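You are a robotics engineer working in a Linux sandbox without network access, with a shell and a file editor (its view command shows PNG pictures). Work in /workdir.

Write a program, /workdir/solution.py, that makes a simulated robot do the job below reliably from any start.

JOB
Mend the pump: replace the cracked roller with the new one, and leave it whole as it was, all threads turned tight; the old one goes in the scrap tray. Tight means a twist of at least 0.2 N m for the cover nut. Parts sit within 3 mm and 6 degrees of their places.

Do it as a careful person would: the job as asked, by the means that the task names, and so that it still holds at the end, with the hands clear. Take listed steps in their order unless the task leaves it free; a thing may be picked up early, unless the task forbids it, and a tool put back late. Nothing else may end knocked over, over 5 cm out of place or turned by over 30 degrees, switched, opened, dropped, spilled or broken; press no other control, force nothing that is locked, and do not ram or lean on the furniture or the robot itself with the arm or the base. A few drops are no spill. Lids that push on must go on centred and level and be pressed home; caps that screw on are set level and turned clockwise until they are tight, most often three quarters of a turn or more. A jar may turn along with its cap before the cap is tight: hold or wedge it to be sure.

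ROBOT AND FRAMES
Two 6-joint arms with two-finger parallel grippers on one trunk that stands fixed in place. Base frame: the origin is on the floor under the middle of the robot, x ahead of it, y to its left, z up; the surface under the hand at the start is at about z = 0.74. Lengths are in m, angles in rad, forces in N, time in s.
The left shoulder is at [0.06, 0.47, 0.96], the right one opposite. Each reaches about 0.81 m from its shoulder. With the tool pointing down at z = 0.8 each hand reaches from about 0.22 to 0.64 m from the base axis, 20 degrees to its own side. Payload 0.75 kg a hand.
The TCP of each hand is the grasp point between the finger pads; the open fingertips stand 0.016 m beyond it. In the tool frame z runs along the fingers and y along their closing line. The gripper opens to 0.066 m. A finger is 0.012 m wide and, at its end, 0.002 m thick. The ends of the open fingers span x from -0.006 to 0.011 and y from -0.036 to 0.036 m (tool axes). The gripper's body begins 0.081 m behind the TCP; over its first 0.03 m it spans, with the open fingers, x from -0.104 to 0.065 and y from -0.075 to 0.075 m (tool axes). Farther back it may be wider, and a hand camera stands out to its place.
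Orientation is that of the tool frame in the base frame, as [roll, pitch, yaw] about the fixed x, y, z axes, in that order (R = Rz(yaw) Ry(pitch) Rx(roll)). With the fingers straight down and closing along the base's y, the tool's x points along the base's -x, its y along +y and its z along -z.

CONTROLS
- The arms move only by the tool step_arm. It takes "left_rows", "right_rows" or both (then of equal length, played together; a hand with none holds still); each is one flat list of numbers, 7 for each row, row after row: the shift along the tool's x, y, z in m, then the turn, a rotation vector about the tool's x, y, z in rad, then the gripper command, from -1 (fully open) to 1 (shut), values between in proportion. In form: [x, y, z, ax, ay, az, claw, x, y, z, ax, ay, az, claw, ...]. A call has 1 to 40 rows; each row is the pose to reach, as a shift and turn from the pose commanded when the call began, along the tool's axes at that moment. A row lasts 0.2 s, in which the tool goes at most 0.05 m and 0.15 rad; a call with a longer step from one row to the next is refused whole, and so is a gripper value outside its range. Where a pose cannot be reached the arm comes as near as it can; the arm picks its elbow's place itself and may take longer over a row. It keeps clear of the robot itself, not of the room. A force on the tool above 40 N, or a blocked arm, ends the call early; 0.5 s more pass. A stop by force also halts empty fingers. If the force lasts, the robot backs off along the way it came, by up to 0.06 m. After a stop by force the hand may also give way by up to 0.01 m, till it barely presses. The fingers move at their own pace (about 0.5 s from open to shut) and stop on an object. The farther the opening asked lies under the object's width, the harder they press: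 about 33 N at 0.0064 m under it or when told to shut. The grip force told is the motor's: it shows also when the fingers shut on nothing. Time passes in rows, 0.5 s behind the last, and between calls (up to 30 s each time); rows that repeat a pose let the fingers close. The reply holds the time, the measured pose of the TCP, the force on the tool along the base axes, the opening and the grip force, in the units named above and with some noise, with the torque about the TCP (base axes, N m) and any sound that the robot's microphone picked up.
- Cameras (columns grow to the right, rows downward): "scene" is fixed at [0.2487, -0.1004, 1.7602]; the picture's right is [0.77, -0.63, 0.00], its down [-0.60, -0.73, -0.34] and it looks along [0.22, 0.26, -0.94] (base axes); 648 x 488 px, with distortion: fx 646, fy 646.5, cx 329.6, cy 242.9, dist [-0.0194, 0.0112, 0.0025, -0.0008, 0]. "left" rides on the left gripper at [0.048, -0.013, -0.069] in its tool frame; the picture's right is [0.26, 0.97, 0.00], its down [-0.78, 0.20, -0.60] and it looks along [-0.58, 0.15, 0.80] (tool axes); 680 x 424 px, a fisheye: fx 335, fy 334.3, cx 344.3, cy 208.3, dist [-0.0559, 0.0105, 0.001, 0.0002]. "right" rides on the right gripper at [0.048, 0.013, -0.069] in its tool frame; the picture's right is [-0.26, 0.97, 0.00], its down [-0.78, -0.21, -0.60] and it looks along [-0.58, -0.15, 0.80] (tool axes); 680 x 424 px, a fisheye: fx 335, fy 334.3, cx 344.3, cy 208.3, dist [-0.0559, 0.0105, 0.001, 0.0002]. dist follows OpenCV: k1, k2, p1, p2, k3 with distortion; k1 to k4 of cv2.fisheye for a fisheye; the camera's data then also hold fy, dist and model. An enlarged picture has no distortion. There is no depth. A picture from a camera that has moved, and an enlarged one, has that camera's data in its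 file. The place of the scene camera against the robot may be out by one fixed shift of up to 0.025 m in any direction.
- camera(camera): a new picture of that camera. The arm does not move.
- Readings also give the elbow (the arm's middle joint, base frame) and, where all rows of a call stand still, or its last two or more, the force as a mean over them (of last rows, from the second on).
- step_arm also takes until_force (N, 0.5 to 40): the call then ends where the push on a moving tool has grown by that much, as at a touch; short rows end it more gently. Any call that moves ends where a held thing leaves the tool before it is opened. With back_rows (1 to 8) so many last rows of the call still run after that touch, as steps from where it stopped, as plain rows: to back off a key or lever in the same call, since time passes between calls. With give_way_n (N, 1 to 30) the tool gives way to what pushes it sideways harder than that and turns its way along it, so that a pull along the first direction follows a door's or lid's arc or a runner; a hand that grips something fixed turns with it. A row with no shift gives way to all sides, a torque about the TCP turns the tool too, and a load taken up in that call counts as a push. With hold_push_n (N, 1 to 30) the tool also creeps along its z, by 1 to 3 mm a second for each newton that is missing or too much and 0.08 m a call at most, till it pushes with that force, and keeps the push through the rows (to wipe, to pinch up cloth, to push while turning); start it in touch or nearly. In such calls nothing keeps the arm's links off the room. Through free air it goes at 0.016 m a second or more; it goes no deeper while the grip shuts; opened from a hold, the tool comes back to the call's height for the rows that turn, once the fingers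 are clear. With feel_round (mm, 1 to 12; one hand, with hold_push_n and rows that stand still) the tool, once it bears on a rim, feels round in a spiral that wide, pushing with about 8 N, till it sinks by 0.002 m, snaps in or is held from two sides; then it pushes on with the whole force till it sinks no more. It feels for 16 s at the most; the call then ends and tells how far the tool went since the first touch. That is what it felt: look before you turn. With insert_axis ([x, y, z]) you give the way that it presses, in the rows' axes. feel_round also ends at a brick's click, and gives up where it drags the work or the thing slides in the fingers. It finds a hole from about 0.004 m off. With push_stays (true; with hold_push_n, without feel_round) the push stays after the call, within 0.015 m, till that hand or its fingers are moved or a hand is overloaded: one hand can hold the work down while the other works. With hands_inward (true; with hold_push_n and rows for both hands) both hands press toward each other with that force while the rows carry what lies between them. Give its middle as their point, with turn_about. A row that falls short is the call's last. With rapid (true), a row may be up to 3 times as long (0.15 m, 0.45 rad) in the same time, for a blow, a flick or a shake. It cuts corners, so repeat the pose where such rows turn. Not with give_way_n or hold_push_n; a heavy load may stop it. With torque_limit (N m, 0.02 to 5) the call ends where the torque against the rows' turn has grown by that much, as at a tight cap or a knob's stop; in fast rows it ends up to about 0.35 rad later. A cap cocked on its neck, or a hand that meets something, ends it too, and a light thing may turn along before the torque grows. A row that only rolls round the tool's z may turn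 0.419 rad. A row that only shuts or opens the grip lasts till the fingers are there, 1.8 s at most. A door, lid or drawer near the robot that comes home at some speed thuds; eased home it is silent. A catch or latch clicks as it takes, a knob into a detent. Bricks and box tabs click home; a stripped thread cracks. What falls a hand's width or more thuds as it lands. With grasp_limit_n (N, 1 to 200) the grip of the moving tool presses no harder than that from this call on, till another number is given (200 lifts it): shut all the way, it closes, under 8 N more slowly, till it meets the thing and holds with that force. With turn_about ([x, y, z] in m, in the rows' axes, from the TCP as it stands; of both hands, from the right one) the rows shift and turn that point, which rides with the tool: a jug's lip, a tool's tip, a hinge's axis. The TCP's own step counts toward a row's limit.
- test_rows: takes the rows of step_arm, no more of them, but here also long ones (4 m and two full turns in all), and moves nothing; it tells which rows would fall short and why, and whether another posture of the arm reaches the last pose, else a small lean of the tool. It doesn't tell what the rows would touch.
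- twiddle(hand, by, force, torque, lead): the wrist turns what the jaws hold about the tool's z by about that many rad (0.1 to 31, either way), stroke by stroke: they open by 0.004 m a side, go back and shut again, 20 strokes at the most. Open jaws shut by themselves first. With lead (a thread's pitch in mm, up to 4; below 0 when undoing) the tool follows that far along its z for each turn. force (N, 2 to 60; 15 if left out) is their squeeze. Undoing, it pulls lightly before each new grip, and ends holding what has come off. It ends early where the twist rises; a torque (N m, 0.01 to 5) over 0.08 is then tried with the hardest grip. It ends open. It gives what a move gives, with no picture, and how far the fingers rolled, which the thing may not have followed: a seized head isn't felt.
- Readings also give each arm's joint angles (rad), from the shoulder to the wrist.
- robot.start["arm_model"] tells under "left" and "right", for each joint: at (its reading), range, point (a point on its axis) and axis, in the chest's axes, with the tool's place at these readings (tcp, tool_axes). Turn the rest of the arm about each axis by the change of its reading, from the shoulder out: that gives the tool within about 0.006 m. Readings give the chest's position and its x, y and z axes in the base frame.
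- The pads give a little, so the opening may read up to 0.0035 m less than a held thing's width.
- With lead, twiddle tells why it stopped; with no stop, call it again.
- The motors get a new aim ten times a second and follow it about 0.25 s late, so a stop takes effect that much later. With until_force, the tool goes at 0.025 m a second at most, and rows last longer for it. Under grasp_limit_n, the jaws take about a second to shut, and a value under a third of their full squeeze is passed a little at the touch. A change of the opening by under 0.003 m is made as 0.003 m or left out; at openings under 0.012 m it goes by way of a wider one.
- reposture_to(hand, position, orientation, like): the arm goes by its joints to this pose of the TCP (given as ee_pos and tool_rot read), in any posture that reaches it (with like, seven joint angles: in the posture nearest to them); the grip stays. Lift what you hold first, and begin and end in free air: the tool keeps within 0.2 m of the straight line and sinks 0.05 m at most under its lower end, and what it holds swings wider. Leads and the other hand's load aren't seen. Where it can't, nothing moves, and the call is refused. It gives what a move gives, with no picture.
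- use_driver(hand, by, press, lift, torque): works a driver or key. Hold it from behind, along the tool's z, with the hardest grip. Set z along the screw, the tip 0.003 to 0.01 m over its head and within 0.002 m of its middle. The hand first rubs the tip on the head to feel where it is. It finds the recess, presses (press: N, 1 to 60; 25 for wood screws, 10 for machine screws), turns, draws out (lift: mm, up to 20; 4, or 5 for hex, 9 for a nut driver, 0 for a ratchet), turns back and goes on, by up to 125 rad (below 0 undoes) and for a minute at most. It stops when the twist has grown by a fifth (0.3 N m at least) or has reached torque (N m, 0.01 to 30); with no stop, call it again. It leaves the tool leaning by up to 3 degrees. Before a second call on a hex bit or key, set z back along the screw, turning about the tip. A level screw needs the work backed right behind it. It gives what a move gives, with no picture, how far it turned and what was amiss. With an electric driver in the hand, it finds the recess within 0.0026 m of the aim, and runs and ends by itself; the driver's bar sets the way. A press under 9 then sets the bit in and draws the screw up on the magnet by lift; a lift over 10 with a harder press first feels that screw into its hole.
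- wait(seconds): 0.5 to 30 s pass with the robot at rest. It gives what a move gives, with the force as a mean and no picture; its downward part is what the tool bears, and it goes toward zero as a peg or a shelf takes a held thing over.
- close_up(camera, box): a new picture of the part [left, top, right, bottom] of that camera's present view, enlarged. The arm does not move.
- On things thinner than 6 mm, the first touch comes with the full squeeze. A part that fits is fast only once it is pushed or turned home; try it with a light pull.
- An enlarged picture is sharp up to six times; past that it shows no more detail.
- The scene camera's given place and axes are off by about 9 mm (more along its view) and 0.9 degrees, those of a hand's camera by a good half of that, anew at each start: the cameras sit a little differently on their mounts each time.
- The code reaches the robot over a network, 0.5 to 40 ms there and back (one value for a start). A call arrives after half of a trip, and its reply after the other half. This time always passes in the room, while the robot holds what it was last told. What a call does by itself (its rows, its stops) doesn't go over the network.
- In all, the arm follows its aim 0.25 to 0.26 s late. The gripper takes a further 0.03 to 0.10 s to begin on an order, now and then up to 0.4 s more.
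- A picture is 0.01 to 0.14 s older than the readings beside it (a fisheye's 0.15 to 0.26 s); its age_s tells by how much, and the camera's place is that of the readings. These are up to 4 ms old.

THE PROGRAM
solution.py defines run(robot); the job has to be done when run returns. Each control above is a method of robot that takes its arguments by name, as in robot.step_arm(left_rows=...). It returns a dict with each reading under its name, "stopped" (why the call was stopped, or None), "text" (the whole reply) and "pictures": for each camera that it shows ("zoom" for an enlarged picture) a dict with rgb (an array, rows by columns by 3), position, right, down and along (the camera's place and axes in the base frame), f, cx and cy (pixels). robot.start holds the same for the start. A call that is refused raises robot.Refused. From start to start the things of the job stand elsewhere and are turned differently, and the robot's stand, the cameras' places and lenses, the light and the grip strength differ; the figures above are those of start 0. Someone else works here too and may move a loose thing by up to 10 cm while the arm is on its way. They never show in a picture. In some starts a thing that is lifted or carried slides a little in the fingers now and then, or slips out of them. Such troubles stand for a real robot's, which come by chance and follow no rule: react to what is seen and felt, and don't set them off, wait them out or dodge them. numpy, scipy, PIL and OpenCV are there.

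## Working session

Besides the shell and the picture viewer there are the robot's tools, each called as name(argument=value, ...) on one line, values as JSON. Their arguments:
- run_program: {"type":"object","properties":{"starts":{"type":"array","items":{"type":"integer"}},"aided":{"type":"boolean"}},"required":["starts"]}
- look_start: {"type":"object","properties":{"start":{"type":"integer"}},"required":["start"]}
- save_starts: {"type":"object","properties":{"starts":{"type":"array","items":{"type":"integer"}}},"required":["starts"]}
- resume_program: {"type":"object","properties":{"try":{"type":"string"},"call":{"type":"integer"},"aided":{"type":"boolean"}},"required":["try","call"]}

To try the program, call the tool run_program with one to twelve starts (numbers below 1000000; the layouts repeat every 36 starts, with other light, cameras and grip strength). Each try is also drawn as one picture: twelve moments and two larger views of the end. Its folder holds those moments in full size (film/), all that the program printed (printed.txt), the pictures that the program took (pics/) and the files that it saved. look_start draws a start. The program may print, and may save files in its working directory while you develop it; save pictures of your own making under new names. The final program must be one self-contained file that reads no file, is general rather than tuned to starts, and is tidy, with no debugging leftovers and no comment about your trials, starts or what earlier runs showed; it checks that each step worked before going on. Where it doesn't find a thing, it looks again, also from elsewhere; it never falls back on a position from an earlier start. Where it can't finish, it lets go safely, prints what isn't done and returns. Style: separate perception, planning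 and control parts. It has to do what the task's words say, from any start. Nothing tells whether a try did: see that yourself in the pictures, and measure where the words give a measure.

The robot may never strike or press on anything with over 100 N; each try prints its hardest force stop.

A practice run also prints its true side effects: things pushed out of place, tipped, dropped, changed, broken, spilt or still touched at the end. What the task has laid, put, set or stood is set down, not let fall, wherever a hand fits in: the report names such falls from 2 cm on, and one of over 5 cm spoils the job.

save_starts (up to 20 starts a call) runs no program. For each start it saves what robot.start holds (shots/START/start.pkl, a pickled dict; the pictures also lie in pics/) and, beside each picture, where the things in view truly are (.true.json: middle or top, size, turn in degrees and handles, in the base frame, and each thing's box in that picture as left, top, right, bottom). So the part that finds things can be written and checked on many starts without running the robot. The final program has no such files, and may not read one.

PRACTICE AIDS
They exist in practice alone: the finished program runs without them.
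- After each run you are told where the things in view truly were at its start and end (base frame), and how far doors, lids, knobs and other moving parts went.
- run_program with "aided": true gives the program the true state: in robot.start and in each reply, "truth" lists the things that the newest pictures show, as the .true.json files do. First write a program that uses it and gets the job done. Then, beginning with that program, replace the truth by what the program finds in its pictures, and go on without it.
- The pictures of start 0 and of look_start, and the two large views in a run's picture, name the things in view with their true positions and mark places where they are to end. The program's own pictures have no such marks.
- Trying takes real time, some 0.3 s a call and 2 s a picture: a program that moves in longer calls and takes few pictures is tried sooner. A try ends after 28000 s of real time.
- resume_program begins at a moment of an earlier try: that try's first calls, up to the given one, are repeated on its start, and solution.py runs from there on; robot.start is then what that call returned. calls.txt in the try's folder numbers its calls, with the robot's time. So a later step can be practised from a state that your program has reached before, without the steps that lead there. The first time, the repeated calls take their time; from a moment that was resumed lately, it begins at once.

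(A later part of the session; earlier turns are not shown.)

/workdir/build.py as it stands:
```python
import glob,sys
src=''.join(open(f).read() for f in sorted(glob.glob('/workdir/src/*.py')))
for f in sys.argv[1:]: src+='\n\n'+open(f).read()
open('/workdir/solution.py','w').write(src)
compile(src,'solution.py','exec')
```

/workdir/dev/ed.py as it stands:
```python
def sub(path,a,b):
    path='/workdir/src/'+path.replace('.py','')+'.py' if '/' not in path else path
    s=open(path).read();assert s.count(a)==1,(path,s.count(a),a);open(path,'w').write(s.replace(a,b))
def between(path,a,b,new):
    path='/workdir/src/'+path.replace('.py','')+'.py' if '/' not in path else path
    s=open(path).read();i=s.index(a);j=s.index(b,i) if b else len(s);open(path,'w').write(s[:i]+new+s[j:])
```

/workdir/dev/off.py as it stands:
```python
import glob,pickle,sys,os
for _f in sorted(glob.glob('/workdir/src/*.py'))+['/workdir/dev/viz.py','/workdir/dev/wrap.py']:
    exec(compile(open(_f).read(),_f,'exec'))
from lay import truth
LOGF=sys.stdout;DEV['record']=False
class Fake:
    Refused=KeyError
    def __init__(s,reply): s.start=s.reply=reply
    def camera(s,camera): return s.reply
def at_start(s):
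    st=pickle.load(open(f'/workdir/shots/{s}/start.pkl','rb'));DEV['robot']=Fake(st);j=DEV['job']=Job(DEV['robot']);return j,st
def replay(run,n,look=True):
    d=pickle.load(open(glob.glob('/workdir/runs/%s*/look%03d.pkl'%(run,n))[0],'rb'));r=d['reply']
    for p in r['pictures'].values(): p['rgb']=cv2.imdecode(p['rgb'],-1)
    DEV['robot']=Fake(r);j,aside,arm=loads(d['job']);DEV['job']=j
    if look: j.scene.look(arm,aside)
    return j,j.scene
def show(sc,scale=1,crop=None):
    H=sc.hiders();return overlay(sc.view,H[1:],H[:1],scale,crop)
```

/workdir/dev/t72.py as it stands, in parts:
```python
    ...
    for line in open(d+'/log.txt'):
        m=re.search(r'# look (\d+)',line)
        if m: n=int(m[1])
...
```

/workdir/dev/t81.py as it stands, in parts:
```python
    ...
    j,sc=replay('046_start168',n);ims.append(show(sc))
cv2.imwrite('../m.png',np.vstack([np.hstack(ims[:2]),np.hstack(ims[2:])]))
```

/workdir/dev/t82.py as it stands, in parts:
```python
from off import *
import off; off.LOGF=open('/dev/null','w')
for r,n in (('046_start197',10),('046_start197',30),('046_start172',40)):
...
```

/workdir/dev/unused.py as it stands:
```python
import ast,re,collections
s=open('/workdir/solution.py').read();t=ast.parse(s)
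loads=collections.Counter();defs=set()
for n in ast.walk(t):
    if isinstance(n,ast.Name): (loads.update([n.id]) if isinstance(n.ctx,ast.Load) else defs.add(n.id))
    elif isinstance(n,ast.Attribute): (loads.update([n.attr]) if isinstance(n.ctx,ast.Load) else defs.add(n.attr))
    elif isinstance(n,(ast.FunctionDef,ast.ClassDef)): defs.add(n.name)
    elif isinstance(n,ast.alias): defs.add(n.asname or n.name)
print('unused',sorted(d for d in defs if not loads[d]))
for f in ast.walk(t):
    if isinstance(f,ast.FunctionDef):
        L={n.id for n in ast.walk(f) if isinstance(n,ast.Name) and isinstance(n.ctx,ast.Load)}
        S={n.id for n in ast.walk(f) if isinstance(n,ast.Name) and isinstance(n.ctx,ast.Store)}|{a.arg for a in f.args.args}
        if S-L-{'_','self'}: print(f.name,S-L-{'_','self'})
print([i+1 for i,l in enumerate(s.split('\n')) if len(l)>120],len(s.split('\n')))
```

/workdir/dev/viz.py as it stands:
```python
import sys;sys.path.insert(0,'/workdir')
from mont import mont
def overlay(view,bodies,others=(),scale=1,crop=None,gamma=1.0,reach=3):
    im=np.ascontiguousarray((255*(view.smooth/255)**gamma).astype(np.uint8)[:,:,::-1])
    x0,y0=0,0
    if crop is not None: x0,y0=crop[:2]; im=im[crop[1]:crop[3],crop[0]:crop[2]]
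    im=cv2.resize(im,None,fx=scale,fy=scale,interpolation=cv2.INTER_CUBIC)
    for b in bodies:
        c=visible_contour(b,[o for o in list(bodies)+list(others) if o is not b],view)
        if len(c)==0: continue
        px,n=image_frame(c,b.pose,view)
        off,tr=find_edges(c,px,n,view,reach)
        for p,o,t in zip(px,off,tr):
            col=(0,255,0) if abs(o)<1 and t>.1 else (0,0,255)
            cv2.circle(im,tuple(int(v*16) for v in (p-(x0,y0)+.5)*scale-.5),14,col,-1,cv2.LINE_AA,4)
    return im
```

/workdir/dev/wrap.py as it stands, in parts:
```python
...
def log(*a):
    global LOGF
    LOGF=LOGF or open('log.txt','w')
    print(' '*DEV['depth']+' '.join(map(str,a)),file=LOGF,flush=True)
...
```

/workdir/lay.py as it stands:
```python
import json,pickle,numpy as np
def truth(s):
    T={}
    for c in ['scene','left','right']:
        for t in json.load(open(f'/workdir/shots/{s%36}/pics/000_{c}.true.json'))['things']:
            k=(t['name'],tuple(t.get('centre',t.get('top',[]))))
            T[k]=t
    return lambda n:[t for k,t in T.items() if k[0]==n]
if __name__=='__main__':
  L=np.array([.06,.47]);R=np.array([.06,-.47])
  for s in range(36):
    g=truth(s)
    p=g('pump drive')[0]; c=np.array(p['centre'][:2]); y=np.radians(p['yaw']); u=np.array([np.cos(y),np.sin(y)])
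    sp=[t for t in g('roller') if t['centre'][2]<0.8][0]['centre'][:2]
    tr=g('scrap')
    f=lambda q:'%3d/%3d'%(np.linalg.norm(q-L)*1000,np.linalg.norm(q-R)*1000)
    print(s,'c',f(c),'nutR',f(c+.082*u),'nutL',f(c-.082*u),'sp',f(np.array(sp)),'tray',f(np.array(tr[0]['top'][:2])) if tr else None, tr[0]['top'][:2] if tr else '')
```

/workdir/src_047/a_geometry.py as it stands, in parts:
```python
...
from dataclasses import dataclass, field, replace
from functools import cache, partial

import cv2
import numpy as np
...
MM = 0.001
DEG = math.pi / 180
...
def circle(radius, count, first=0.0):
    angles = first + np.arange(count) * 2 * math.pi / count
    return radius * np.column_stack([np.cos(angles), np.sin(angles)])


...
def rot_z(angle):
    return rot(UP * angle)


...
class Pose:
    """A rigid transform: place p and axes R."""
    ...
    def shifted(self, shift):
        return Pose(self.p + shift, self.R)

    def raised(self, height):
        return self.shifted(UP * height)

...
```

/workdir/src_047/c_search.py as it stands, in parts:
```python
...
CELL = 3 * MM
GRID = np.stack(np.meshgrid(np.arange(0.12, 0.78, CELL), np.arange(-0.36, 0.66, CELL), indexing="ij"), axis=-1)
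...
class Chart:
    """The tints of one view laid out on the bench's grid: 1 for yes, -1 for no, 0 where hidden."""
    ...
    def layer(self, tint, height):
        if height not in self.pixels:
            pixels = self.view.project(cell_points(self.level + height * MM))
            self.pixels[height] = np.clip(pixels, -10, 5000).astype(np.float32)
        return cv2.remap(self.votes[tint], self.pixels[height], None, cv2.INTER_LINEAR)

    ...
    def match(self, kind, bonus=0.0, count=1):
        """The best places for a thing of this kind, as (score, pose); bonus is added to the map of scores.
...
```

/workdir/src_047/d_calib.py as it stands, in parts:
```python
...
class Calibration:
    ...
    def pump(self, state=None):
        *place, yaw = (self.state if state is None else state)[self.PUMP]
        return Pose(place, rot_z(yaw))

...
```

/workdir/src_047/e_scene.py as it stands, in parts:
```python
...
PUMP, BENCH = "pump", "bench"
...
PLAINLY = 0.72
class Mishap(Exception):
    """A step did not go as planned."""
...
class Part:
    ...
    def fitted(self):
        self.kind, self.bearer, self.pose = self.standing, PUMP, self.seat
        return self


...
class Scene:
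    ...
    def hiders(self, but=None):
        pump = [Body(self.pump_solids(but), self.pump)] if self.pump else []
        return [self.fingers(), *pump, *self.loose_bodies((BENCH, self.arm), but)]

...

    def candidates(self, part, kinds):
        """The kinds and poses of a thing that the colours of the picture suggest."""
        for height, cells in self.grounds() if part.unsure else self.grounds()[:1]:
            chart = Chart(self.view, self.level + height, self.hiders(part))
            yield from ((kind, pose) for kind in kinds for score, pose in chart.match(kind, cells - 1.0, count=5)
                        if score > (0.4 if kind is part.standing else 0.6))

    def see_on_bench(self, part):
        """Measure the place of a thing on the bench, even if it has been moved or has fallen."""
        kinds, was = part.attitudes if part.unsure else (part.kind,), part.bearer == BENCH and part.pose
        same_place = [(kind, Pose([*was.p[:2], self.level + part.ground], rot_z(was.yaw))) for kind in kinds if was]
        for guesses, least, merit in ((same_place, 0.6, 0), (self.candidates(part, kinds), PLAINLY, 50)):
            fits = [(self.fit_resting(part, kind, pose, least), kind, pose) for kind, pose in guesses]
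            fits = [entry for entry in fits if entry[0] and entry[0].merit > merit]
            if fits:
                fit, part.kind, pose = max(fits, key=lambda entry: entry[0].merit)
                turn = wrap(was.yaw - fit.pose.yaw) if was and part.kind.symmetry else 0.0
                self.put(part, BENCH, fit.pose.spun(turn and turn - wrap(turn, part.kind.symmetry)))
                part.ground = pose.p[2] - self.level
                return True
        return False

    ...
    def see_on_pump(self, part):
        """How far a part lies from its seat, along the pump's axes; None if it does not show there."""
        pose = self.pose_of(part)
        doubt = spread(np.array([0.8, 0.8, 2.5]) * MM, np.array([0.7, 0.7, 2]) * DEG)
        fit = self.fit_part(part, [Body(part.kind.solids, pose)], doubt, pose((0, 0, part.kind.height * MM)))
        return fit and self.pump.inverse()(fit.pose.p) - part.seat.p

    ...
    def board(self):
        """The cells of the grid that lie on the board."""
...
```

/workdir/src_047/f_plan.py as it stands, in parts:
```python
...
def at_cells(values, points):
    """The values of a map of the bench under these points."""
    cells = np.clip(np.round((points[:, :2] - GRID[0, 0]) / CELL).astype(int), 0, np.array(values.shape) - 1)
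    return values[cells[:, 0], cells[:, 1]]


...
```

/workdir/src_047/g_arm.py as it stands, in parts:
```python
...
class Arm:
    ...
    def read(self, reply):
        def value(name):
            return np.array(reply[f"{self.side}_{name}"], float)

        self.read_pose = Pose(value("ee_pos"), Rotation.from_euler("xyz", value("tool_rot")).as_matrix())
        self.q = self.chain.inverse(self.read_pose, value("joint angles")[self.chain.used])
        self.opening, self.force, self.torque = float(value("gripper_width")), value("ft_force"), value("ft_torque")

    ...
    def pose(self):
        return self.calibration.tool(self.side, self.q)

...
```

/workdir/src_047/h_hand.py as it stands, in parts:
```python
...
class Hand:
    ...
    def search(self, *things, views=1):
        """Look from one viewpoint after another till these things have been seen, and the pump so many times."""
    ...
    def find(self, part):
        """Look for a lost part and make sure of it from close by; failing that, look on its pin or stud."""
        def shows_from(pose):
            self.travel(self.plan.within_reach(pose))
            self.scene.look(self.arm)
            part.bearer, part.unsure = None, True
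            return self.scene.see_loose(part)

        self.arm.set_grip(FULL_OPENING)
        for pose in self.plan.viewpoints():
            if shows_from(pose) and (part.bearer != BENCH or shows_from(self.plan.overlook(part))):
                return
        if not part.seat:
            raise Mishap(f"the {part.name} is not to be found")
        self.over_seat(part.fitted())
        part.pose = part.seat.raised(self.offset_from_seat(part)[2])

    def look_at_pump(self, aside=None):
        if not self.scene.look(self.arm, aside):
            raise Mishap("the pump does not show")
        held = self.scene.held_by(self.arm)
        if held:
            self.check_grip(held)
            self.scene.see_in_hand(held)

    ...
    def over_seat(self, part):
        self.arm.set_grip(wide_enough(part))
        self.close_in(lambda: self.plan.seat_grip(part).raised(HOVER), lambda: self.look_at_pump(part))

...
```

```bash
cd /workdir/dev; cat > t83.py <<'E'
from off import *
import off; off.LOGF=open('/dev/null','w')
ims=[]
for n in (36,37,38,44):
    j,sc=replay('047_start235',n);ims.append(show(sc))
cv2.imwrite('../m.png',np.vstack([np.hstack(ims[:2]),np.hstack(ims[2:])]))
E
python3 t83.py; cd ..; grep -h -A12 "held thing left" runs/047_start218/log.txt | cut -c1-150 | head -24; sed -n 240,246p runs/047_start218/log.txt | cut -c1-150; sed -n 556,570p runs/047_start251/log.txt | cut -c1-220
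```

```text
 ! t=604.0 stopped in row 5 (left hand): the held thing left the tool; the commanded pose is now the measured one None False w 0.0 F [-0.3 -0.5 -2.1]
MISHAP Mishap('stopped in row 5 (left hand): the held thing left the tool; the commanded pose is now the measured one') t=604
> get_clear t=604
 > search t=607
  # look 47 True 1 0.98/294 m285 d[-0.5 -1.  -0.2] [ 0.   0.  -0.1]
> find roller plate t=612
 # look 48 True 1 0.99/462 m451 d[ 0.2 -0.4 -0.1] [ 0.  0. -0.]
  . fit roller plate PLATE 0.98/231 m228 d[ 0.1  0.3 -1.2] [-0.1  0.1  2. ]
  . fit roller plate PLATE 0.23/55 m-143 d[-14.1   6.6  -0.2] [ 0.  0. -2.]
  . fit roller plate PLATE 0.13/18 m-150 d[ -1.  -11.2   0.1] [ 0. -0.  0.]
 = see_on_bench roller plate? -> True cpu 2.7 
 # look 49 True 1 0.94/190 m163 d[ 0.4 -0.  -0.1] [-0.   0.   0.1]
  . fit roller plate PLATE 1.00/240 m240 d[ 1.4  1.5 -0.3] [ 0.  -0.  13.3]
  . fit roller plate PLATE 0.21/29 m-115 d[-6.8 -4.9 -0.3] [ 0.  0. -0.]
 = hold roller plate -> None 
> put_in_pump roller plate t=602
 # look 46 False 4 0.20/5 m-16 d[0.5 0.  0. ] [-0.  -0.   0.1]
  . fit roller plate PLATE 0.80/119 m96 d[-0.2  0.1  0.5] [-0.1 -0.9 -0.1]
 = see_in_hand roller plate -> True 
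 ! t=604.0 stopped in row 5 (left hand): the held thing left the tool; the commanded pose is now the measured one None False w 0.0 F [-0.3 -0.5 -2.1]
MISHAP Mishap('stopped in row 5 (left hand): the held thing left the tool; the commanded pose is now the measured one') t=604
= offset_from_seat right cover nut -> [-0.  -0.1  0.3] 
STEP 14 leave the pump near its place t=1321.8
= tow_back -> left cover nut [ 25.2 -24.3  -0. ]
> tow_pump left cover nut [ 25.2 -24.3  -0. ] t=1322
 # look 104 True 1 0.86/353 m231 d[-0.7  0.4 -0.1] [ 0.   0.  -0.1]
 # look 105 True 1 0.79/281 m141 d[-0.1  0.   0.4] [0.1 0.1 0. ]
 ! t=1346.1 stopped in row 1 (left hand): the held thing left the tool; the commanded pose is now the measured one None False w 0.0 F [-1.9  2.2 -0.4]
 v drag [ 25.2 -24.3  -0. ] [ 30.  -15.9  11.9] steps 11 F [11, 13, 20, 25, 26, 18, 26, 22, 25, 13, 2] tilt 1.9
 # look 106 True 3 0.88/377 m268 d[-9.4 -8.1  0.2] [  0.1  -0.  -12.3]
= tow_back -> None
= tow_back -> None
STEP 15 tighten the left cover nut t=1349.8
# look 107 True 1 0.88/364 m287 d[-0.2  0.5  0.1] [ 0.  -0.  -0.1]
> run_down left cover nut t=1355
   # look 108 True 1 0.89/366 m296 d[-0.   0.1  0.1] [ 0.  0. -0.]
```

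View /workdir/m.png

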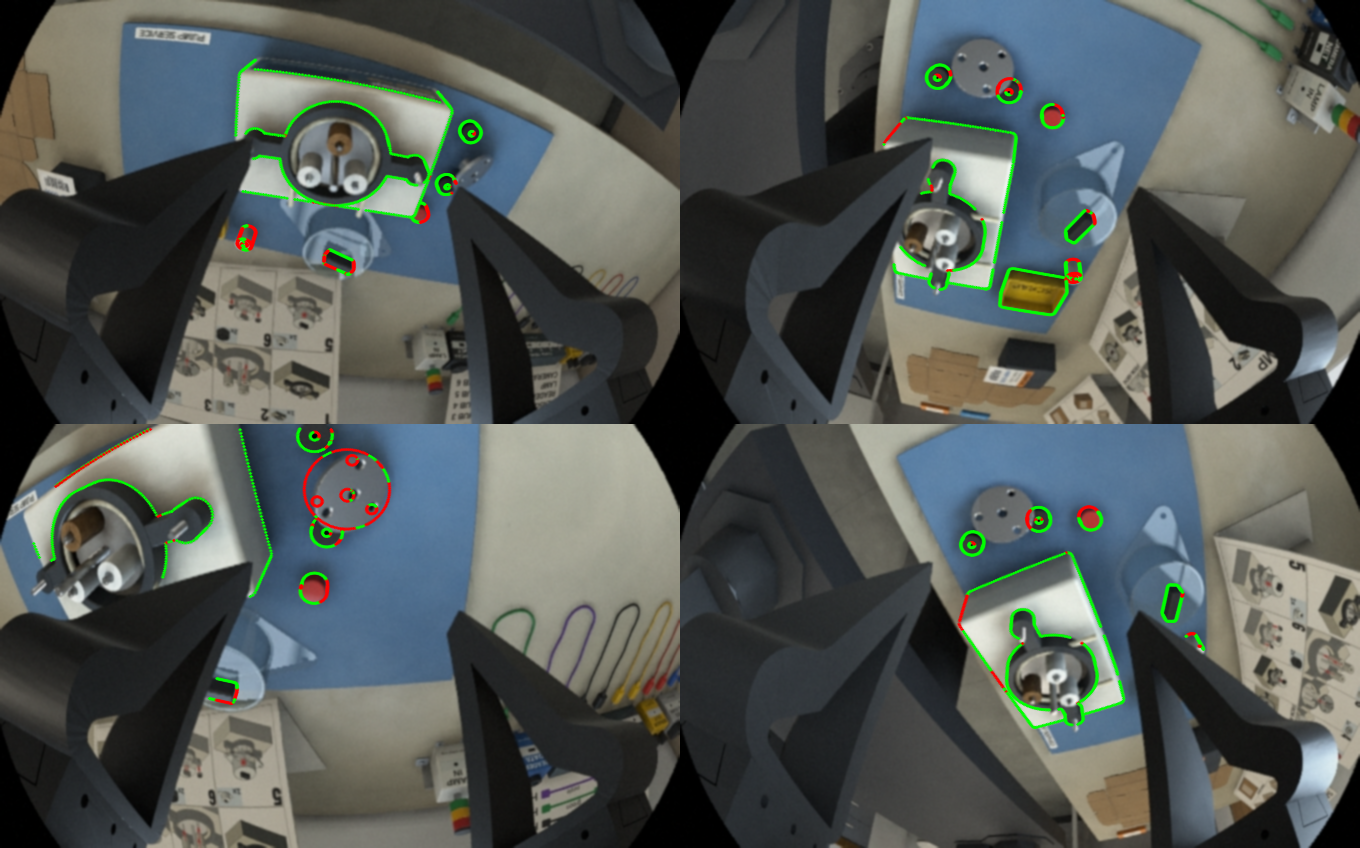

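```bash
cd /workdir; for r in 025 026 036 037 041 046 047; do for d in runs/${r}_start*; do awk -v d=${d#runs/} '/^STEP/{st=$0; sub(/ t=.*/,"",st)} /^ *> /{a=$2} /INJECT drop/{inj=1} /held thing left/&&/! t=/{print d, "|", st, "|", a, "|", $2,$5,$6, ($0~/thud/?"thud":"")} /MISHAP.*not in the fingers/{print d,"|",st,"|",a,"| GRIP"}' $d/log.txt; done; done
```

```text
025_start60 | STEP 8 fit the new roller | set_down | t=572.8 row 5 thud
025_start60 | STEP 9 fit the roller plate | put_in_pump | t=643.9 row 6 
025_start60 | STEP 11 fit the cover | put_in_pump | t=817.6 row 7 thud
025_start60 | STEP 12 screw on the right cover nut | put_in_pump | t=887.1 row 7 thud
026_start107 | STEP 13 screw on the right cover nut | run_down | t=1127.7 row 23 
026_start78 | STEP 11 fit the cover | take_from_bench | t=799.1 row 6 
026_start80 | STEP 2 take off the right cover nut | unscrew | t=558.0 row 24 thud
036_start50 | STEP 9 fit the roller plate | put_in_pump | t=661.3 row 6 thud
036_start63 | STEP 13 screw on the right cover nut | run_down | t=1324.6 row 35 
037_start120 | STEP 4 take off the cover | set_down | t=512.4 row 7 
041_start165 | STEP 2 take off the right cover nut | set_down | t=195.9 row 12 
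046_start162 | STEP 3 take off the left cover nut | set_down | t=371.5 row 12 
046_start170 | STEP 4 take off the cover | set_down | t=499.4 row 5 thud
046_start172 | STEP 9 fit the roller plate | take_from_bench | t=820.1 row 5 
047_start218 | STEP 9 fit the roller plate | put_in_pump | t=604.0 row 5 
047_start235 | STEP 6 take off the roller plate | set_down | t=518.5 row 6 
047_start251 | STEP 14 leave the pump near its place | tow_pump | t=1346.1 row 1 
```

View /workdir/runs/047_start251/film.png

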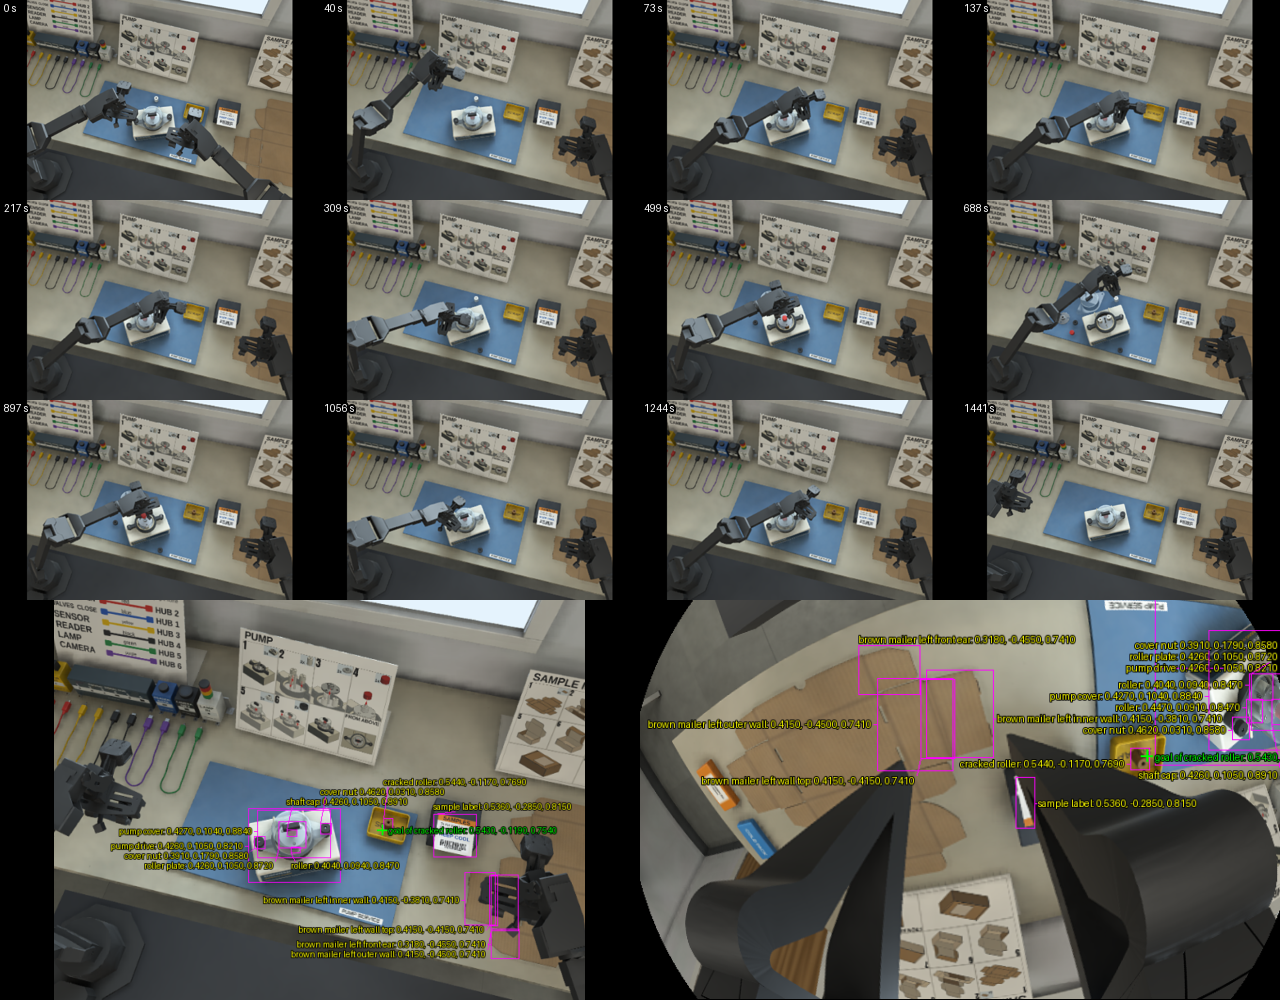

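```bash
cd /workdir; grep -n "new roller" runs/047_start251/log.txt | sed -n 1,30p | cut -c1-150; python3 - <<'E'
from lay import truth
g=truth(0)
for n in ('roller plate','pump cover','scrap tray'): print(g(n))
E
```

```text
1:STEP 0 find the pump, the new roller and the scrap tray t=0.0
2:> search new roller scrap tray t=4
7:  . fit new roller ROLLER 0.35/68 m-61 d[ 3.9 -1.7  0. ] [ 0. -0. -0.]
8:  . fit new roller ROLLER 0.37/83 m-24 d[-3.2  0.1 -0. ] [ 0. -0. -0.]
9:  . fit new roller ROLLER 0.35/62 m-77 d[-4.8  1.8 -0. ] [ 0. -0. -0.]
10:  . fit new roller ROLLER 0.18/20 m-100 d[14.3 22.6  0.5] [ 0. -0.  0.]
11:  . fit new roller ROLLER 0.32/66 m-64 d[ 0.8  2.7 -0.1] [ 0. -0. -0.]
12: = see_on_bench new roller -> False 
15:  . fit new roller ROLLER 0.87/161 m129 d[1.6 2.2 0.1] [-0. -0. -0.]
16:  . fit new roller ROLLER 0.47/85 m-27 d[-3.   3.3 -0. ] [ 0.  0. -0.]
17:  . fit new roller ROLLER 0.49/87 m-25 d[ -5.8 -22.3   0.8] [ 0.  0. -0.]
18:  . fit new roller ROLLER 0.16/17 m-83 d[18.8 -8.3  0.3] [-0. -0.  0.]
19: = see_on_bench new roller -> True 
247:STEP 8 fit the new roller t=682.9
248:> take_from_bench new roller t=683
250:  . fit new roller ROLLER 0.07/14 m-151 d[-2.6 -2.6  0.5] [ 0.1 -0.   0. ]
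251:  . fit new roller ROLLER 0.31/46 m-85 d[ 9.8 -3.6 -8.7] [-0.1 -0.1  0. ]
252:  . fit new roller ROLLER 0.16/21 m-116 d[-4.8 13.2  0.3] [ 0.1  0.  -0. ]
253: = see_on_bench new roller -> False 
254:MISHAP Mishap('the new roller is no longer where it was') t=690
258:> find new roller t=699
260:  . fit new roller ROLLER 0.30/57 m-73 d[5.5 0.  0. ] [ 0. -0. -0.]
261:  . fit new roller ROLLER 0.37/82 m-26 d[ 1.4  0.3 -0. ] [ 0. -0.  0.]
262:  . fit new roller ROLLER 0.38/67 m-73 d[ 2.3  1.9 -0. ] [ 0. -0. -0.]
263:  . fit new roller ROLLER 0.15/15 m-97 d[16.3 25.1  0.6] [ 0. -0.  0.]
264:  . fit new roller ROLLER 0.32/71 m-46 d[ 0.1  0.3 -0. ] [ 0. -0. -0.]
265:  . fit new roller ROLLER 0.44/63 m-58 d[-1.8  4.7 -0.3] [-0.1 -0.1 -0. ]
266:  . fit new roller ROLLER 0.17/9 m-35 d[-0.4  3.7 -0.1] [-0. -0. -0.]
267:  . fit new roller ROLLER 0.59/45 m-3 d[ 1.5 -2.8 -0. ] [-0. -0.  0.]
268:  . fit new roller ROLLER 0.52/27 m-15 d[-14.4  21.7  -0.6] [-0. -0. -0.]
[{'name': 'roller plate', 'centre': [0.398, 0.117, 0.872], 'size': [0.066, 0.066, 0.021], 'yaw': -95.0, 'tilt': 0, 'foot_top_z': [0.862, 0.883], 'box': [522, 108, 573, 146]}]
[{'name': 'pump cover', 'centre': [0.398, 0.117, 0.884], 'size': [0.19, 0.106, 0.079], 'yaw': -95.0, 'tilt': 0, 'foot_top_z': [0.845, 0.924], 'box': [473, 78, 600, 157]}]
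[{'name': 'scrap tray', 'centre': [0.528, -0.071, 0.763], 'size': [0.1, 0.08, 0.026], 'yaw': -92.0, 'tilt': 0, 'foot_top_z': [0.75, 0.776], 'box': [358, 177, 431, 240]}]
```

```bash
cd /workdir; sed -n 249,345p runs/047_start251/log.txt | grep -v "\. fit.* 0\.[0-5]" | cut -c1-150; cd dev; cat > t84.py <<'E'
from off import *
import off,re; off.LOGF=open('/dev/null','w')
L=open('../runs/047_start251/log.txt').read().split('\n')
ns=[int(re.search(r'look (\d+)',l)[1]) for l in L[247:300] if '# look' in l]
ims=[]
for n in (2,ns[0],ns[2],ns[-1]):
    j,sc=replay('047_start251',n);ims.append(show(sc));print(n,sc.spare.pose and sc.spare.pose.p*1000)
cv2.imwrite('../m.png',np.vstack([np.hstack(ims[:2]),np.hstack(ims[2:])]))
E
python3 t84.py
```

```text
 # look 49 False 2 1.00/36 m36 d[ 0.9 -0.2 -0.3] [0.  0.  0.5]
 = see_on_bench new roller -> False 
MISHAP Mishap('the new roller is no longer where it was') t=690
> get_clear t=690
 > search t=692
  # look 50 True 1 0.92/278 m257 d[-0.7 -1.1 -0. ] [0.1 0.  0.5]
> find new roller t=699
 # look 51 True 1 0.86/322 m276 d[-0.1  0.  -0.2] [0.1 0.  0.1]
 = see_on_bench new roller? -> False 
 # look 52 True 1 0.97/412 m400 d[-0.3 -0.3  0.4] [-0.  -0.1 -0.1]
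  . fit new roller ROLLER.lying 0.76/56 m38 d[-5.6 14.4 -0.2] [-0.   0.  -5.7]
 = see_on_bench new roller? -> True cpu 2.5 
 # look 53 True 1 1.00/188 m188 d[0.4 1.4 0.3] [-0.1 -0.1  0.1]
 = see_on_bench new roller? -> True cpu 3.2 
STEP 8 fit the new roller t=713.7
> take_from_bench new roller? t=714
 # look 54 False 2 1.00/41 m41 d[ 1.1 -0.1 -0.3] [0. 0. 0.]
 = see_on_bench new roller? -> True cpu 2.1 
 ~ settle 8s [-0.8  0.2 -2.2] [0.1 0.1 0. ]
 # look 55 False 2 1.00/20 m20 d[ 0.3  0.9 -0.2] [0.  0.  0.2]
 = see_on_bench new roller? -> True 
 = hold new roller -> None 
> park new roller t=740
 = parking new roller None -> [489.  315.  748.9] 
 > set_down new roller [486.5 315.7 782.5] t=740
  v off [-1.4  2.3 -1.6] z 31.7 F [-3.1  0.6  1.9] w 20.3
  v off [-1.1  2.  -0.9] z 30.4 F [-4.8  1.3  3.3] w 20.3
  v off [-0.5  1.8  1.1] z 30.4 F [-5.6  1.7  7.4] w 20.3
  v off [0.  1.6 2.9] z 30.2 F [-10.6   4.   13.2] w 20.3
 # look 56 True 1 1.00/64 m64 d[0.9 0.2 0. ] [-0.  -0.   0.1]
 = see_on_bench new roller -> True 
> take_from_bench new roller t=758
 # look 57 False 2 1.00/39 m39 d[-0.  0.  0.] [ 0.  -0.  -0.1]
 = see_on_bench new roller -> True 
 # look 58 False 2 1.00/32 m32 d[-0.4  0.2  0. ] [-0.  0. -0.]
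 = see_on_bench new roller -> True 
 = hold new roller -> None 
> put_in_pump new roller t=771
 # look 59 False 3 1.00/56 m56 d[-0.  -0.1  0. ] [-0.  -0.  -0.1]
 = see_in_hand new roller -> True 
 # look 60 True 1 0.96/335 m321 d[-0.4  0.1 -0. ] [-0.  -0.1 -0.2]
 = see_in_hand new roller -> True 
 # look 61 True 1 0.91/303 m272 d[ 0.2  0.1 -0.1] [-0.  -0.1 -0. ]
 = see_in_hand new roller -> True 
  v sink 7.5 [-0.9 -0.3 -1.7] z 154.4 F [-1.7  1.4  0.4]
  v sink 8.3 [-1.5 -0.  -3.9] z 150.4 F [-2.3  2.8  0.6]
  v off [-0.3 -0.2  5.5] z 145.6 F [0.1 0.  0.8] w 20.8
  v off [-0.2 -0.4  5.8] z 139.8 F [-0.6  0.7  1.9] w 20.8
  v off [-0.4 -0.4  5.4] z 133.4 F [-0.5  1.5  2.3] w 20.8
  v off [-0.7 -0.   4.4] z 126.5 F [1.2 0.3 1.3] w 20.8
  v off [-0.4 -0.1  4.7] z 120.8 F [ 0.7 -0.3  1.8] w 20.8
  v off [-0.4 -0.3  6. ] z 119.1 F [-2.7  2.4  2.9] w 20.8
 = lower new roller . 0.0820 0.0060 -> False 
 > draw_off new roller t=796
  v off [-0.2  0.5  0.8] z 124.8 F [ 2.2 -1.6 -2.7] w 20.8
  v off [-0.2  0.5 -0.6] z 134.2 F [ 1.1 -1.3 -3.2] w 20.8
2 None
49 [565.6  92.2 744.8]
51 [565.6  92.2 744.8]
54 [570.5 100.  748.9]
```

View /workdir/m.png

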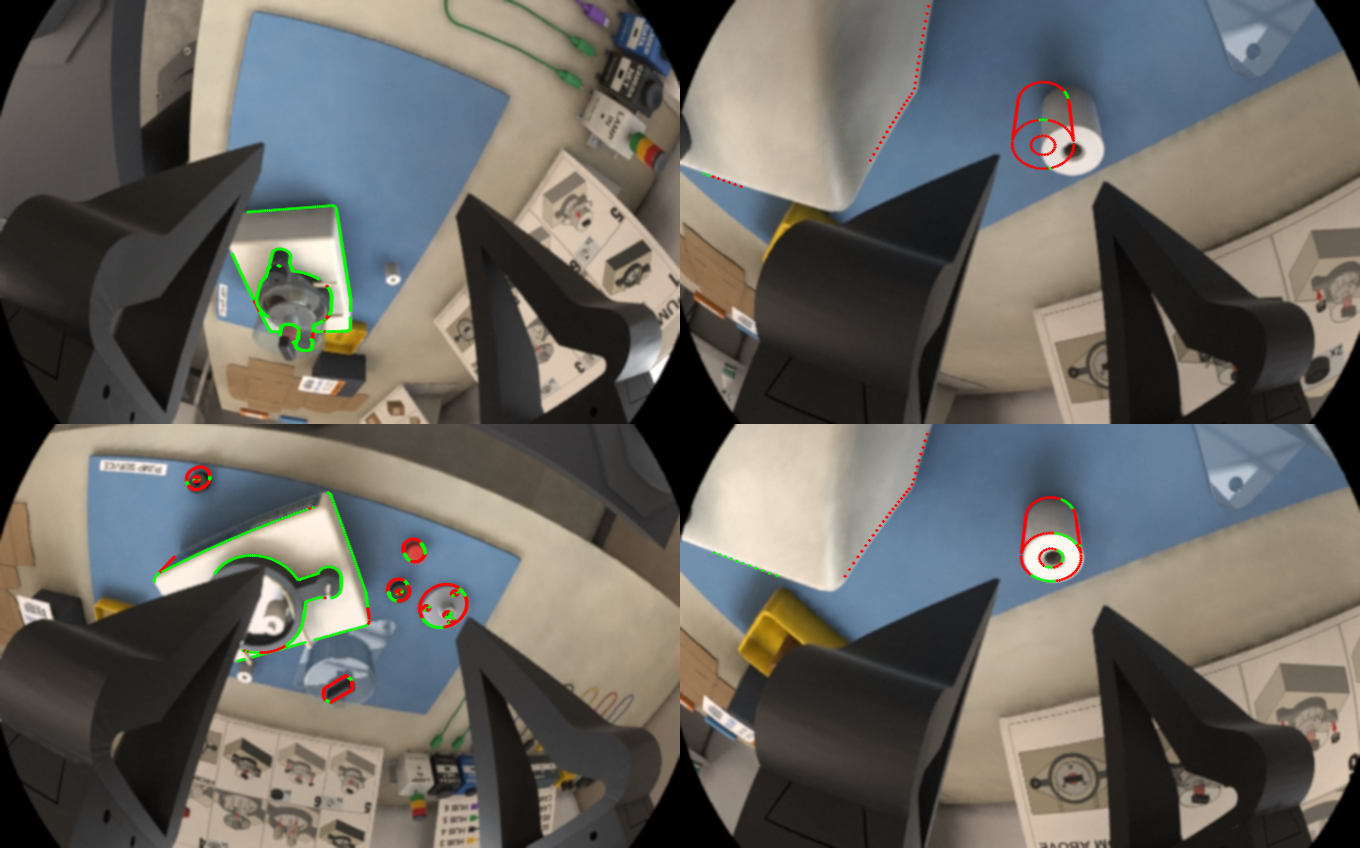

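```bash
cd /workdir/dev; cat > t85.py <<'E'
from off import *
import off,re; off.LOGF=open('/dev/null','w')
def probe(run,n,name,true):
    j,sc=replay(run,n);p=[p for p in sc.parts if p.name==name][0]
    ch=Chart(sc.view,sc.level,sc.hiders(p));b=sc.board()
    print(run,n,name,p.pose.p*1000,'on board',at_cells(b,np.array([true])))
    for s,q in ch.match(p.kind,b-1.,5): print('  ',round(s,2),q.p*1000,q.yaw/DEG)
    for s,q in ch.match(p.kind,0.,3): print(' free ',round(s,2),q.p*1000,q.yaw/DEG)
    lay=[np.max([pr.sign*ch.layer(pr.tint,z) for z in pr.heights],axis=0) for pr in p.kind.probes]
    im=np.dstack([lay[0]*120+128,lay[1]*120+128,b*255]).astype(np.uint8)
    i,k=np.round((np.array(true[:2])-GRID[0,0])/CELL).astype(int)
    im=cv2.resize(im[i-35:i+35,k-56:k+56][::-1,::-1],(680,424),interpolation=0)
    return np.hstack([show(sc),im])
L=open('../runs/046_start177/log.txt').read().split('\n');n=[int(re.search(r'look (\d+)',l)[1]) for l in L[:199] if '# look' in l][-1]
j,sc=replay('046_start177',n);t=sc.pump(np.array([-56,185,0])*MM)
cv2.imwrite('../m.png',np.vstack([probe('047_start251',49,'new roller',(.5705,.1,0)),probe('046_start177',n,'scrap tray',t)]))
E
python3 t85.py; sed -n 190,199p ../runs/046_start177/log.txt | cut -c1-150
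```

```text
047_start251 49 new roller [565.6  92.2 744.8] on board [ True]
   0.69 [561.  105.  748.7] 0.0
   0.41 [594.   78.  748.7] 0.0
   0.38 [597.  120.  748.7] 0.0
   0.38 [597.  186.  748.7] 0.0
   0.31 [594.  147.  748.7] 0.0
 free  0.69 [561.  105.  748.7] 0.0
 free  0.41 [594.   78.  748.7] 0.0
 free  0.38 [597.  120.  748.7] 0.0
046_start177 36 scrap tray [572.3 197.2 742.5] on board [ True]
   0.68 [567.  219.  749.3] 84.81071804166366
   0.51 [585.  228.  749.3] 124.38905312777338
   0.48 [567.  240.  749.3] 124.38905312777338
   0.48 [576.  201.  749.3] 62.19452656388669
   0.4 [546.  216.  749.3] 50.88643082499819
 free  0.68 [567.  219.  749.3] 84.81071804166366
 free  0.57 [588.  219.  749.3] 113.08095738888488
 free  0.47 [579.  237.  749.3] 56.54047869444244
  v off [0.9 0.8 0.1] z 165.2 F [ 0.1  0.5 -2.8] w 20.8
= scrap_pose cracked roller -> [572.2 197.3 781. ] TRUE [ -1. -23. 131.] y0 t0 | est [ -0.7 -24.  130.7] y0 t0.2
= scrap_pose cracked roller -> [572.2 197.3 781. ] TRUE [ -1. -23. 131.] y0 t0 | est [ -0.7 -24.  130.7] y0 t0.2
# look 36 False 2 0.00/0 m0 d[0. 0. 0.] [0. 0. 0.]
 . fit scrap tray TRAY 0.40/38 m-32 d[-4.1 10.5  0.6] [ 0.  -0.   3.8]
 . fit scrap tray TRAY 0.17/17 m-65 d[-3.1 -0.8  0.6] [ 0.  -0.  12.3]
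 . fit scrap tray TRAY 0.61/77 m20 d[ -1.7  -8.7 -14.9] [ -0.3  -0.1 -11.7]
 . fit scrap tray TRAY 0.43/49 m-32 d[ 1.5 -8.6  1.7] [  0.    0.  -11.5]
 . fit scrap tray TRAY 0.11/16 m-109 d[2.5 1.5 0.2] [0.  0.  7.2]
= see_on_bench scrap tray -> False TRUE [-56. 185.   0.] y-65 t0 | est [-34.  195.4  -6.9] y110 t0.3
```

View /workdir/m.png

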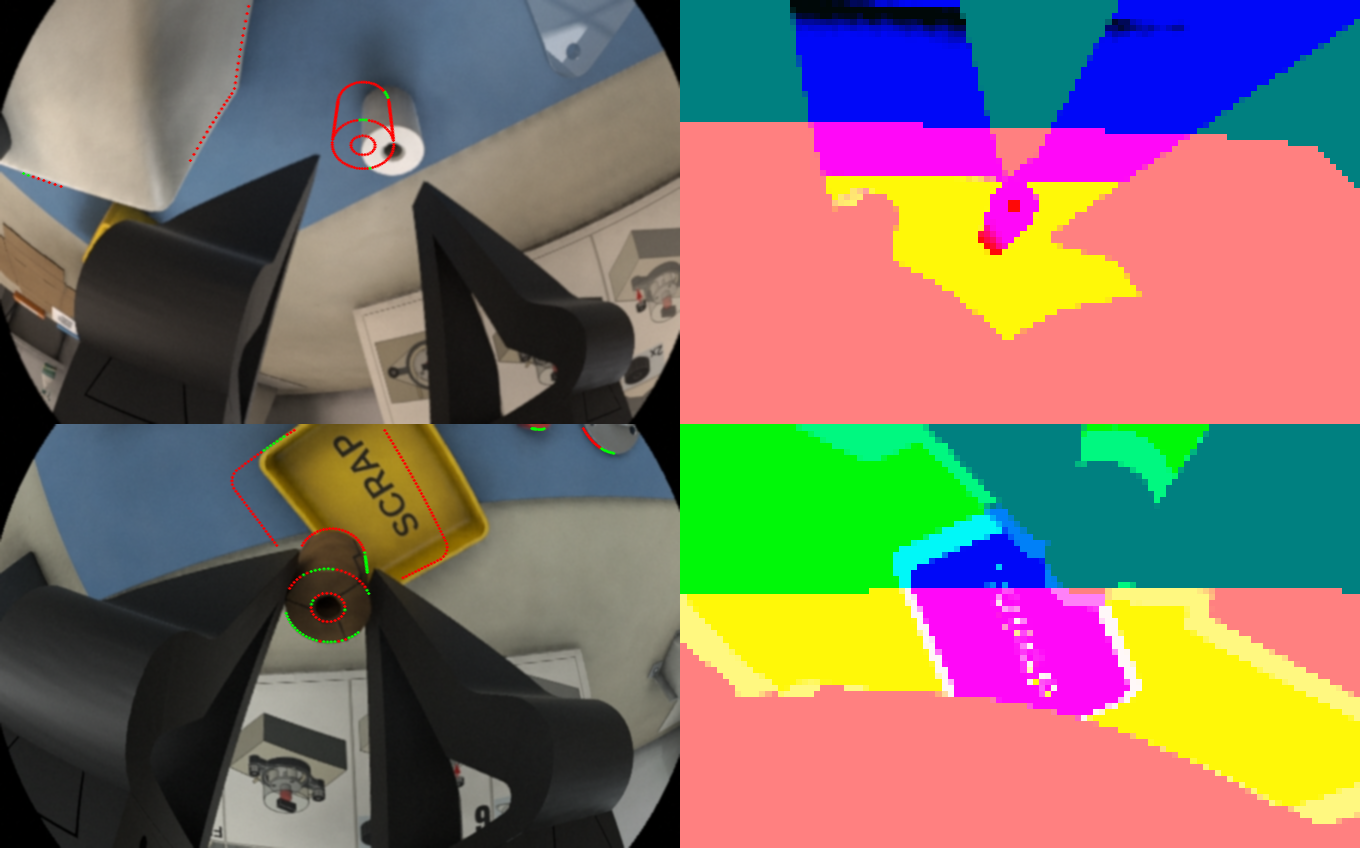

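```bash
cd /workdir/dev; cat > e92.py <<'E'
from ed import *
sub('e_scene','''        for guesses, least, merit in ((same_place, 0.6, 0), (self.candidates(part, kinds), PLAINLY, 50)):
''','''        around = [(kind, pose.shifted((*way, 0))) for kind, pose in same_place[:1] for way in circle(10 * MM, 6)]
        for guesses, least, merit in ((same_place, 0.6, 0), (chain(self.candidates(part, kinds), around), PLAINLY, 50)):
''')
sub('a_geometry','from functools import cache, partial\n','from functools import cache, partial\nfrom itertools import chain\n')
E
grep -n "\bchain\b" ../src/*.py | grep -v "\.chain" | head; grep -n "def see_on_bench" -A16 ../src/e_scene.py | head -5
```

```text
../src/f_plan.py:263:        if chain.spare_reach(self.upright_grip(far)) > SPARE_REACH - 7 * MM:
../src/f_plan.py:273:            if (chain.spare_reach(pump @ grip) > SPARE_REACH + 4 * MM or norm((pump.p - place)[:2]) > MOST_TOW
213:    def see_on_bench(self, part):
214-        """Measure the place of a thing on the bench, even if it has been moved or has fallen."""
215-        kinds, was = part.attitudes if part.unsure else (part.kind,), part.bearer == BENCH and part.pose
216-        same_place = [(kind, Pose([*was.p[:2], self.level + part.ground], rot_z(was.yaw))) for kind in kinds if was]
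217-        for guesses, least, merit in ((same_place, 0.6, 0), (self.candidates(part, kinds), PLAINLY, 50)):
```

```bash
cd /workdir/dev; cat > e92.py <<'E'
from ed import *
sub('e_scene','''    def candidates(self, part, kinds):
        """The kinds and poses of a thing that the colours of the picture suggest."""
''','''    def candidates(self, part, kinds, was):
        """Kinds and poses for a thing: round the place where it was, and where the colours suggest it."""
        yield from ((part.kind, was.shifted((*way, 0))) for way in circle(10 * MM, 6) if was)
''')
between('e_scene','        kinds, was = part.attitudes','            fits = [(self.fit_resting','''        kinds = part.attitudes if part.unsure else (part.kind,)
        was = part.bearer == BENCH and Pose([*part.pose.p[:2], self.level + part.ground], rot_z(part.pose.yaw))
        same_place = [(kind, was) for kind in kinds if was]
        for guesses, least, merit in ((same_place, 0.6, 0), (self.candidates(part, kinds, was), PLAINLY, 50)):
''')
between('h_hand','        if not part.seat:\n            raise Mishap(f"the {part.name} is not to be found")','    def look_at_pump','''        if part.seat:
            self.over_seat(part.fitted())
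            offset = self.scene.see_on_pump(part)
            if offset is not None:
                part.pose = part.seat.raised(offset[2])
                return
        part.bearer = None
        raise Mishap(f"the {part.name} is not to be found")

''')
E
python3 e92.py; cat > t86.py <<'E'
from off import *
import off,re
for run,n,name in (('047_start251',49,'new roller'),('046_start177',36,'scrap tray')):
    j,sc=replay(run,n);p=[p for p in sc.parts if p.name==name][0];sc.see_on_bench(p);print(p.pose.p*1000)
E
python3 t86.py | cut -c1-140; timeout 400 python3 t70.py '047_start22*'; sed -n '/def find/,/def look_at_pump/p' ../src/h_hand.py
```

```text
['stopped', 'text', 'time_s', 'left_ee_pos', 'left_tool_rot', 'left_ft_force', 'left_mean force', 'left_ft_torque', 'left_gripper_width', 'l
# look 1 False 2 1.00/36 m36 d[ 0.9 -0.2 -0.3] [0.  0.  0.5]
 . fit new roller ROLLER 0.07/14 m-151 d[-2.6 -2.6  0.5] [ 0.1 -0.   0. ]
 . fit new roller ROLLER 0.96/169 m156 d[-3.5  8.3 -0.3] [-0.  -0.1 -0. ]
 . fit new roller ROLLER 0.96/167 m152 d[ 1.5 -0.3 -0.2] [ 0.  -0.1 -0. ]
 . fit new roller ROLLER 0.95/167 m152 d[11.4 -0.3 -0. ] [ 0.  -0.1 -0. ]
 . fit new roller ROLLER 0.10/21 m-146 d[4.2 0.3 0.3] [-0. -0.  0.]
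 . fit new roller ROLLER 0.10/21 m-141 d[5.2 4.2 0.1] [-0.1 -0.  -0. ]
 . fit new roller ROLLER 0.11/21 m-142 d[-4.3  3.8 -0.5] [0. 0. 0.]
 . fit new roller ROLLER 0.31/46 m-85 d[ 9.8 -3.6 -8.7] [-0.1 -0.1  0. ]
 . fit new roller ROLLER 0.16/21 m-116 d[-4.8 13.2  0.3] [ 0.1  0.  -0. ]
= see_on_bench new roller -> True 
[572.2 100.5 748.4]
# look 2 False 2 0.00/0 m0 d[0. 0. 0.] [0. 0. 0.]
 . fit scrap tray TRAY 0.40/38 m-32 d[-4.1 10.5  0.6] [ 0.  -0.   3.8]
 . fit scrap tray TRAY 0.30/32 m-44 d[ -2.3 -13.7   2. ] [ 0.1 -0.   8.8]
 . fit scrap tray TRAY 0.41/39 m-32 d[-9.1  1.8  0.7] [ 0.  -0.   3.9]
 . fit scrap tray TRAY 1.00/94 m94 d[-3.6 12.3  0.7] [ 0.  -0.   3.9]
 . fit scrap tray TRAY 0.41/39 m-32 d[ 5.9 10.5  0.7] [ 0.  -0.   3.9]
 . fit scrap tray TRAY 0.28/29 m-46 d[12.6 -5.   2.1] [ 0.1 -0.   8.8]
 . fit scrap tray TRAY 0.30/32 m-45 d[ 2.7 -5.   2. ] [ 0.1 -0.   8.9]
 . fit scrap tray TRAY 0.17/17 m-65 d[-3.1 -0.8  0.6] [ 0.  -0.  12.3]
 . fit scrap tray TRAY 0.61/77 m20 d[ -1.7  -8.7 -14.9] [ -0.3  -0.1 -11.7]
 . fit scrap tray TRAY 0.43/49 m-32 d[ 1.5 -8.6  1.7] [  0.    0.  -11.5]
 . fit scrap tray TRAY 0.11/16 m-109 d[2.5 1.5 0.2] [0.  0.  7.2]
= see_on_bench scrap tray -> True TRUE [-56. 185.   0.] y-65 t0 | est [-54.7 186.1   0.6] y114 t0.1
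[563.8 218.2 750. ]
047_start221 22 worst 0.0 [] 12s max 0.6
047_start224 33 worst 0.0 [] 17s max 1.0
    def find(self, part):
        """Look for a lost part and make sure of it from close by; failing that, look on its pin or stud."""
        def shows_from(pose):
            self.travel(self.plan.within_reach(pose))
            self.scene.look(self.arm)
            part.bearer, part.unsure = None, True
            return self.scene.see_loose(part)

        self.arm.set_grip(FULL_OPENING)
        for pose in self.plan.viewpoints():
            if shows_from(pose) and (part.bearer != BENCH or shows_from(self.plan.overlook(part))):
                return
        if part.seat:
            self.over_seat(part.fitted())
            offset = self.scene.see_on_pump(part)
            if offset is not None:
                part.pose = part.seat.raised(offset[2])
                return
        part.bearer = None
        raise Mishap(f"the {part.name} is not to be found")

    def look_at_pump(self, aside=None):
```

```bash
cd /workdir; python3 build.py; python3 dev/unused.py; python3 build.py dev/wrap.py; rm -rf src_048; cp -r src src_048
```

```text
unused ['_', '__call__', '__getitem__', '__init__', '__len__', '__matmul__', '__post_init__']
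hit {'eye'}
hit {'eye'}
[] 2166
```

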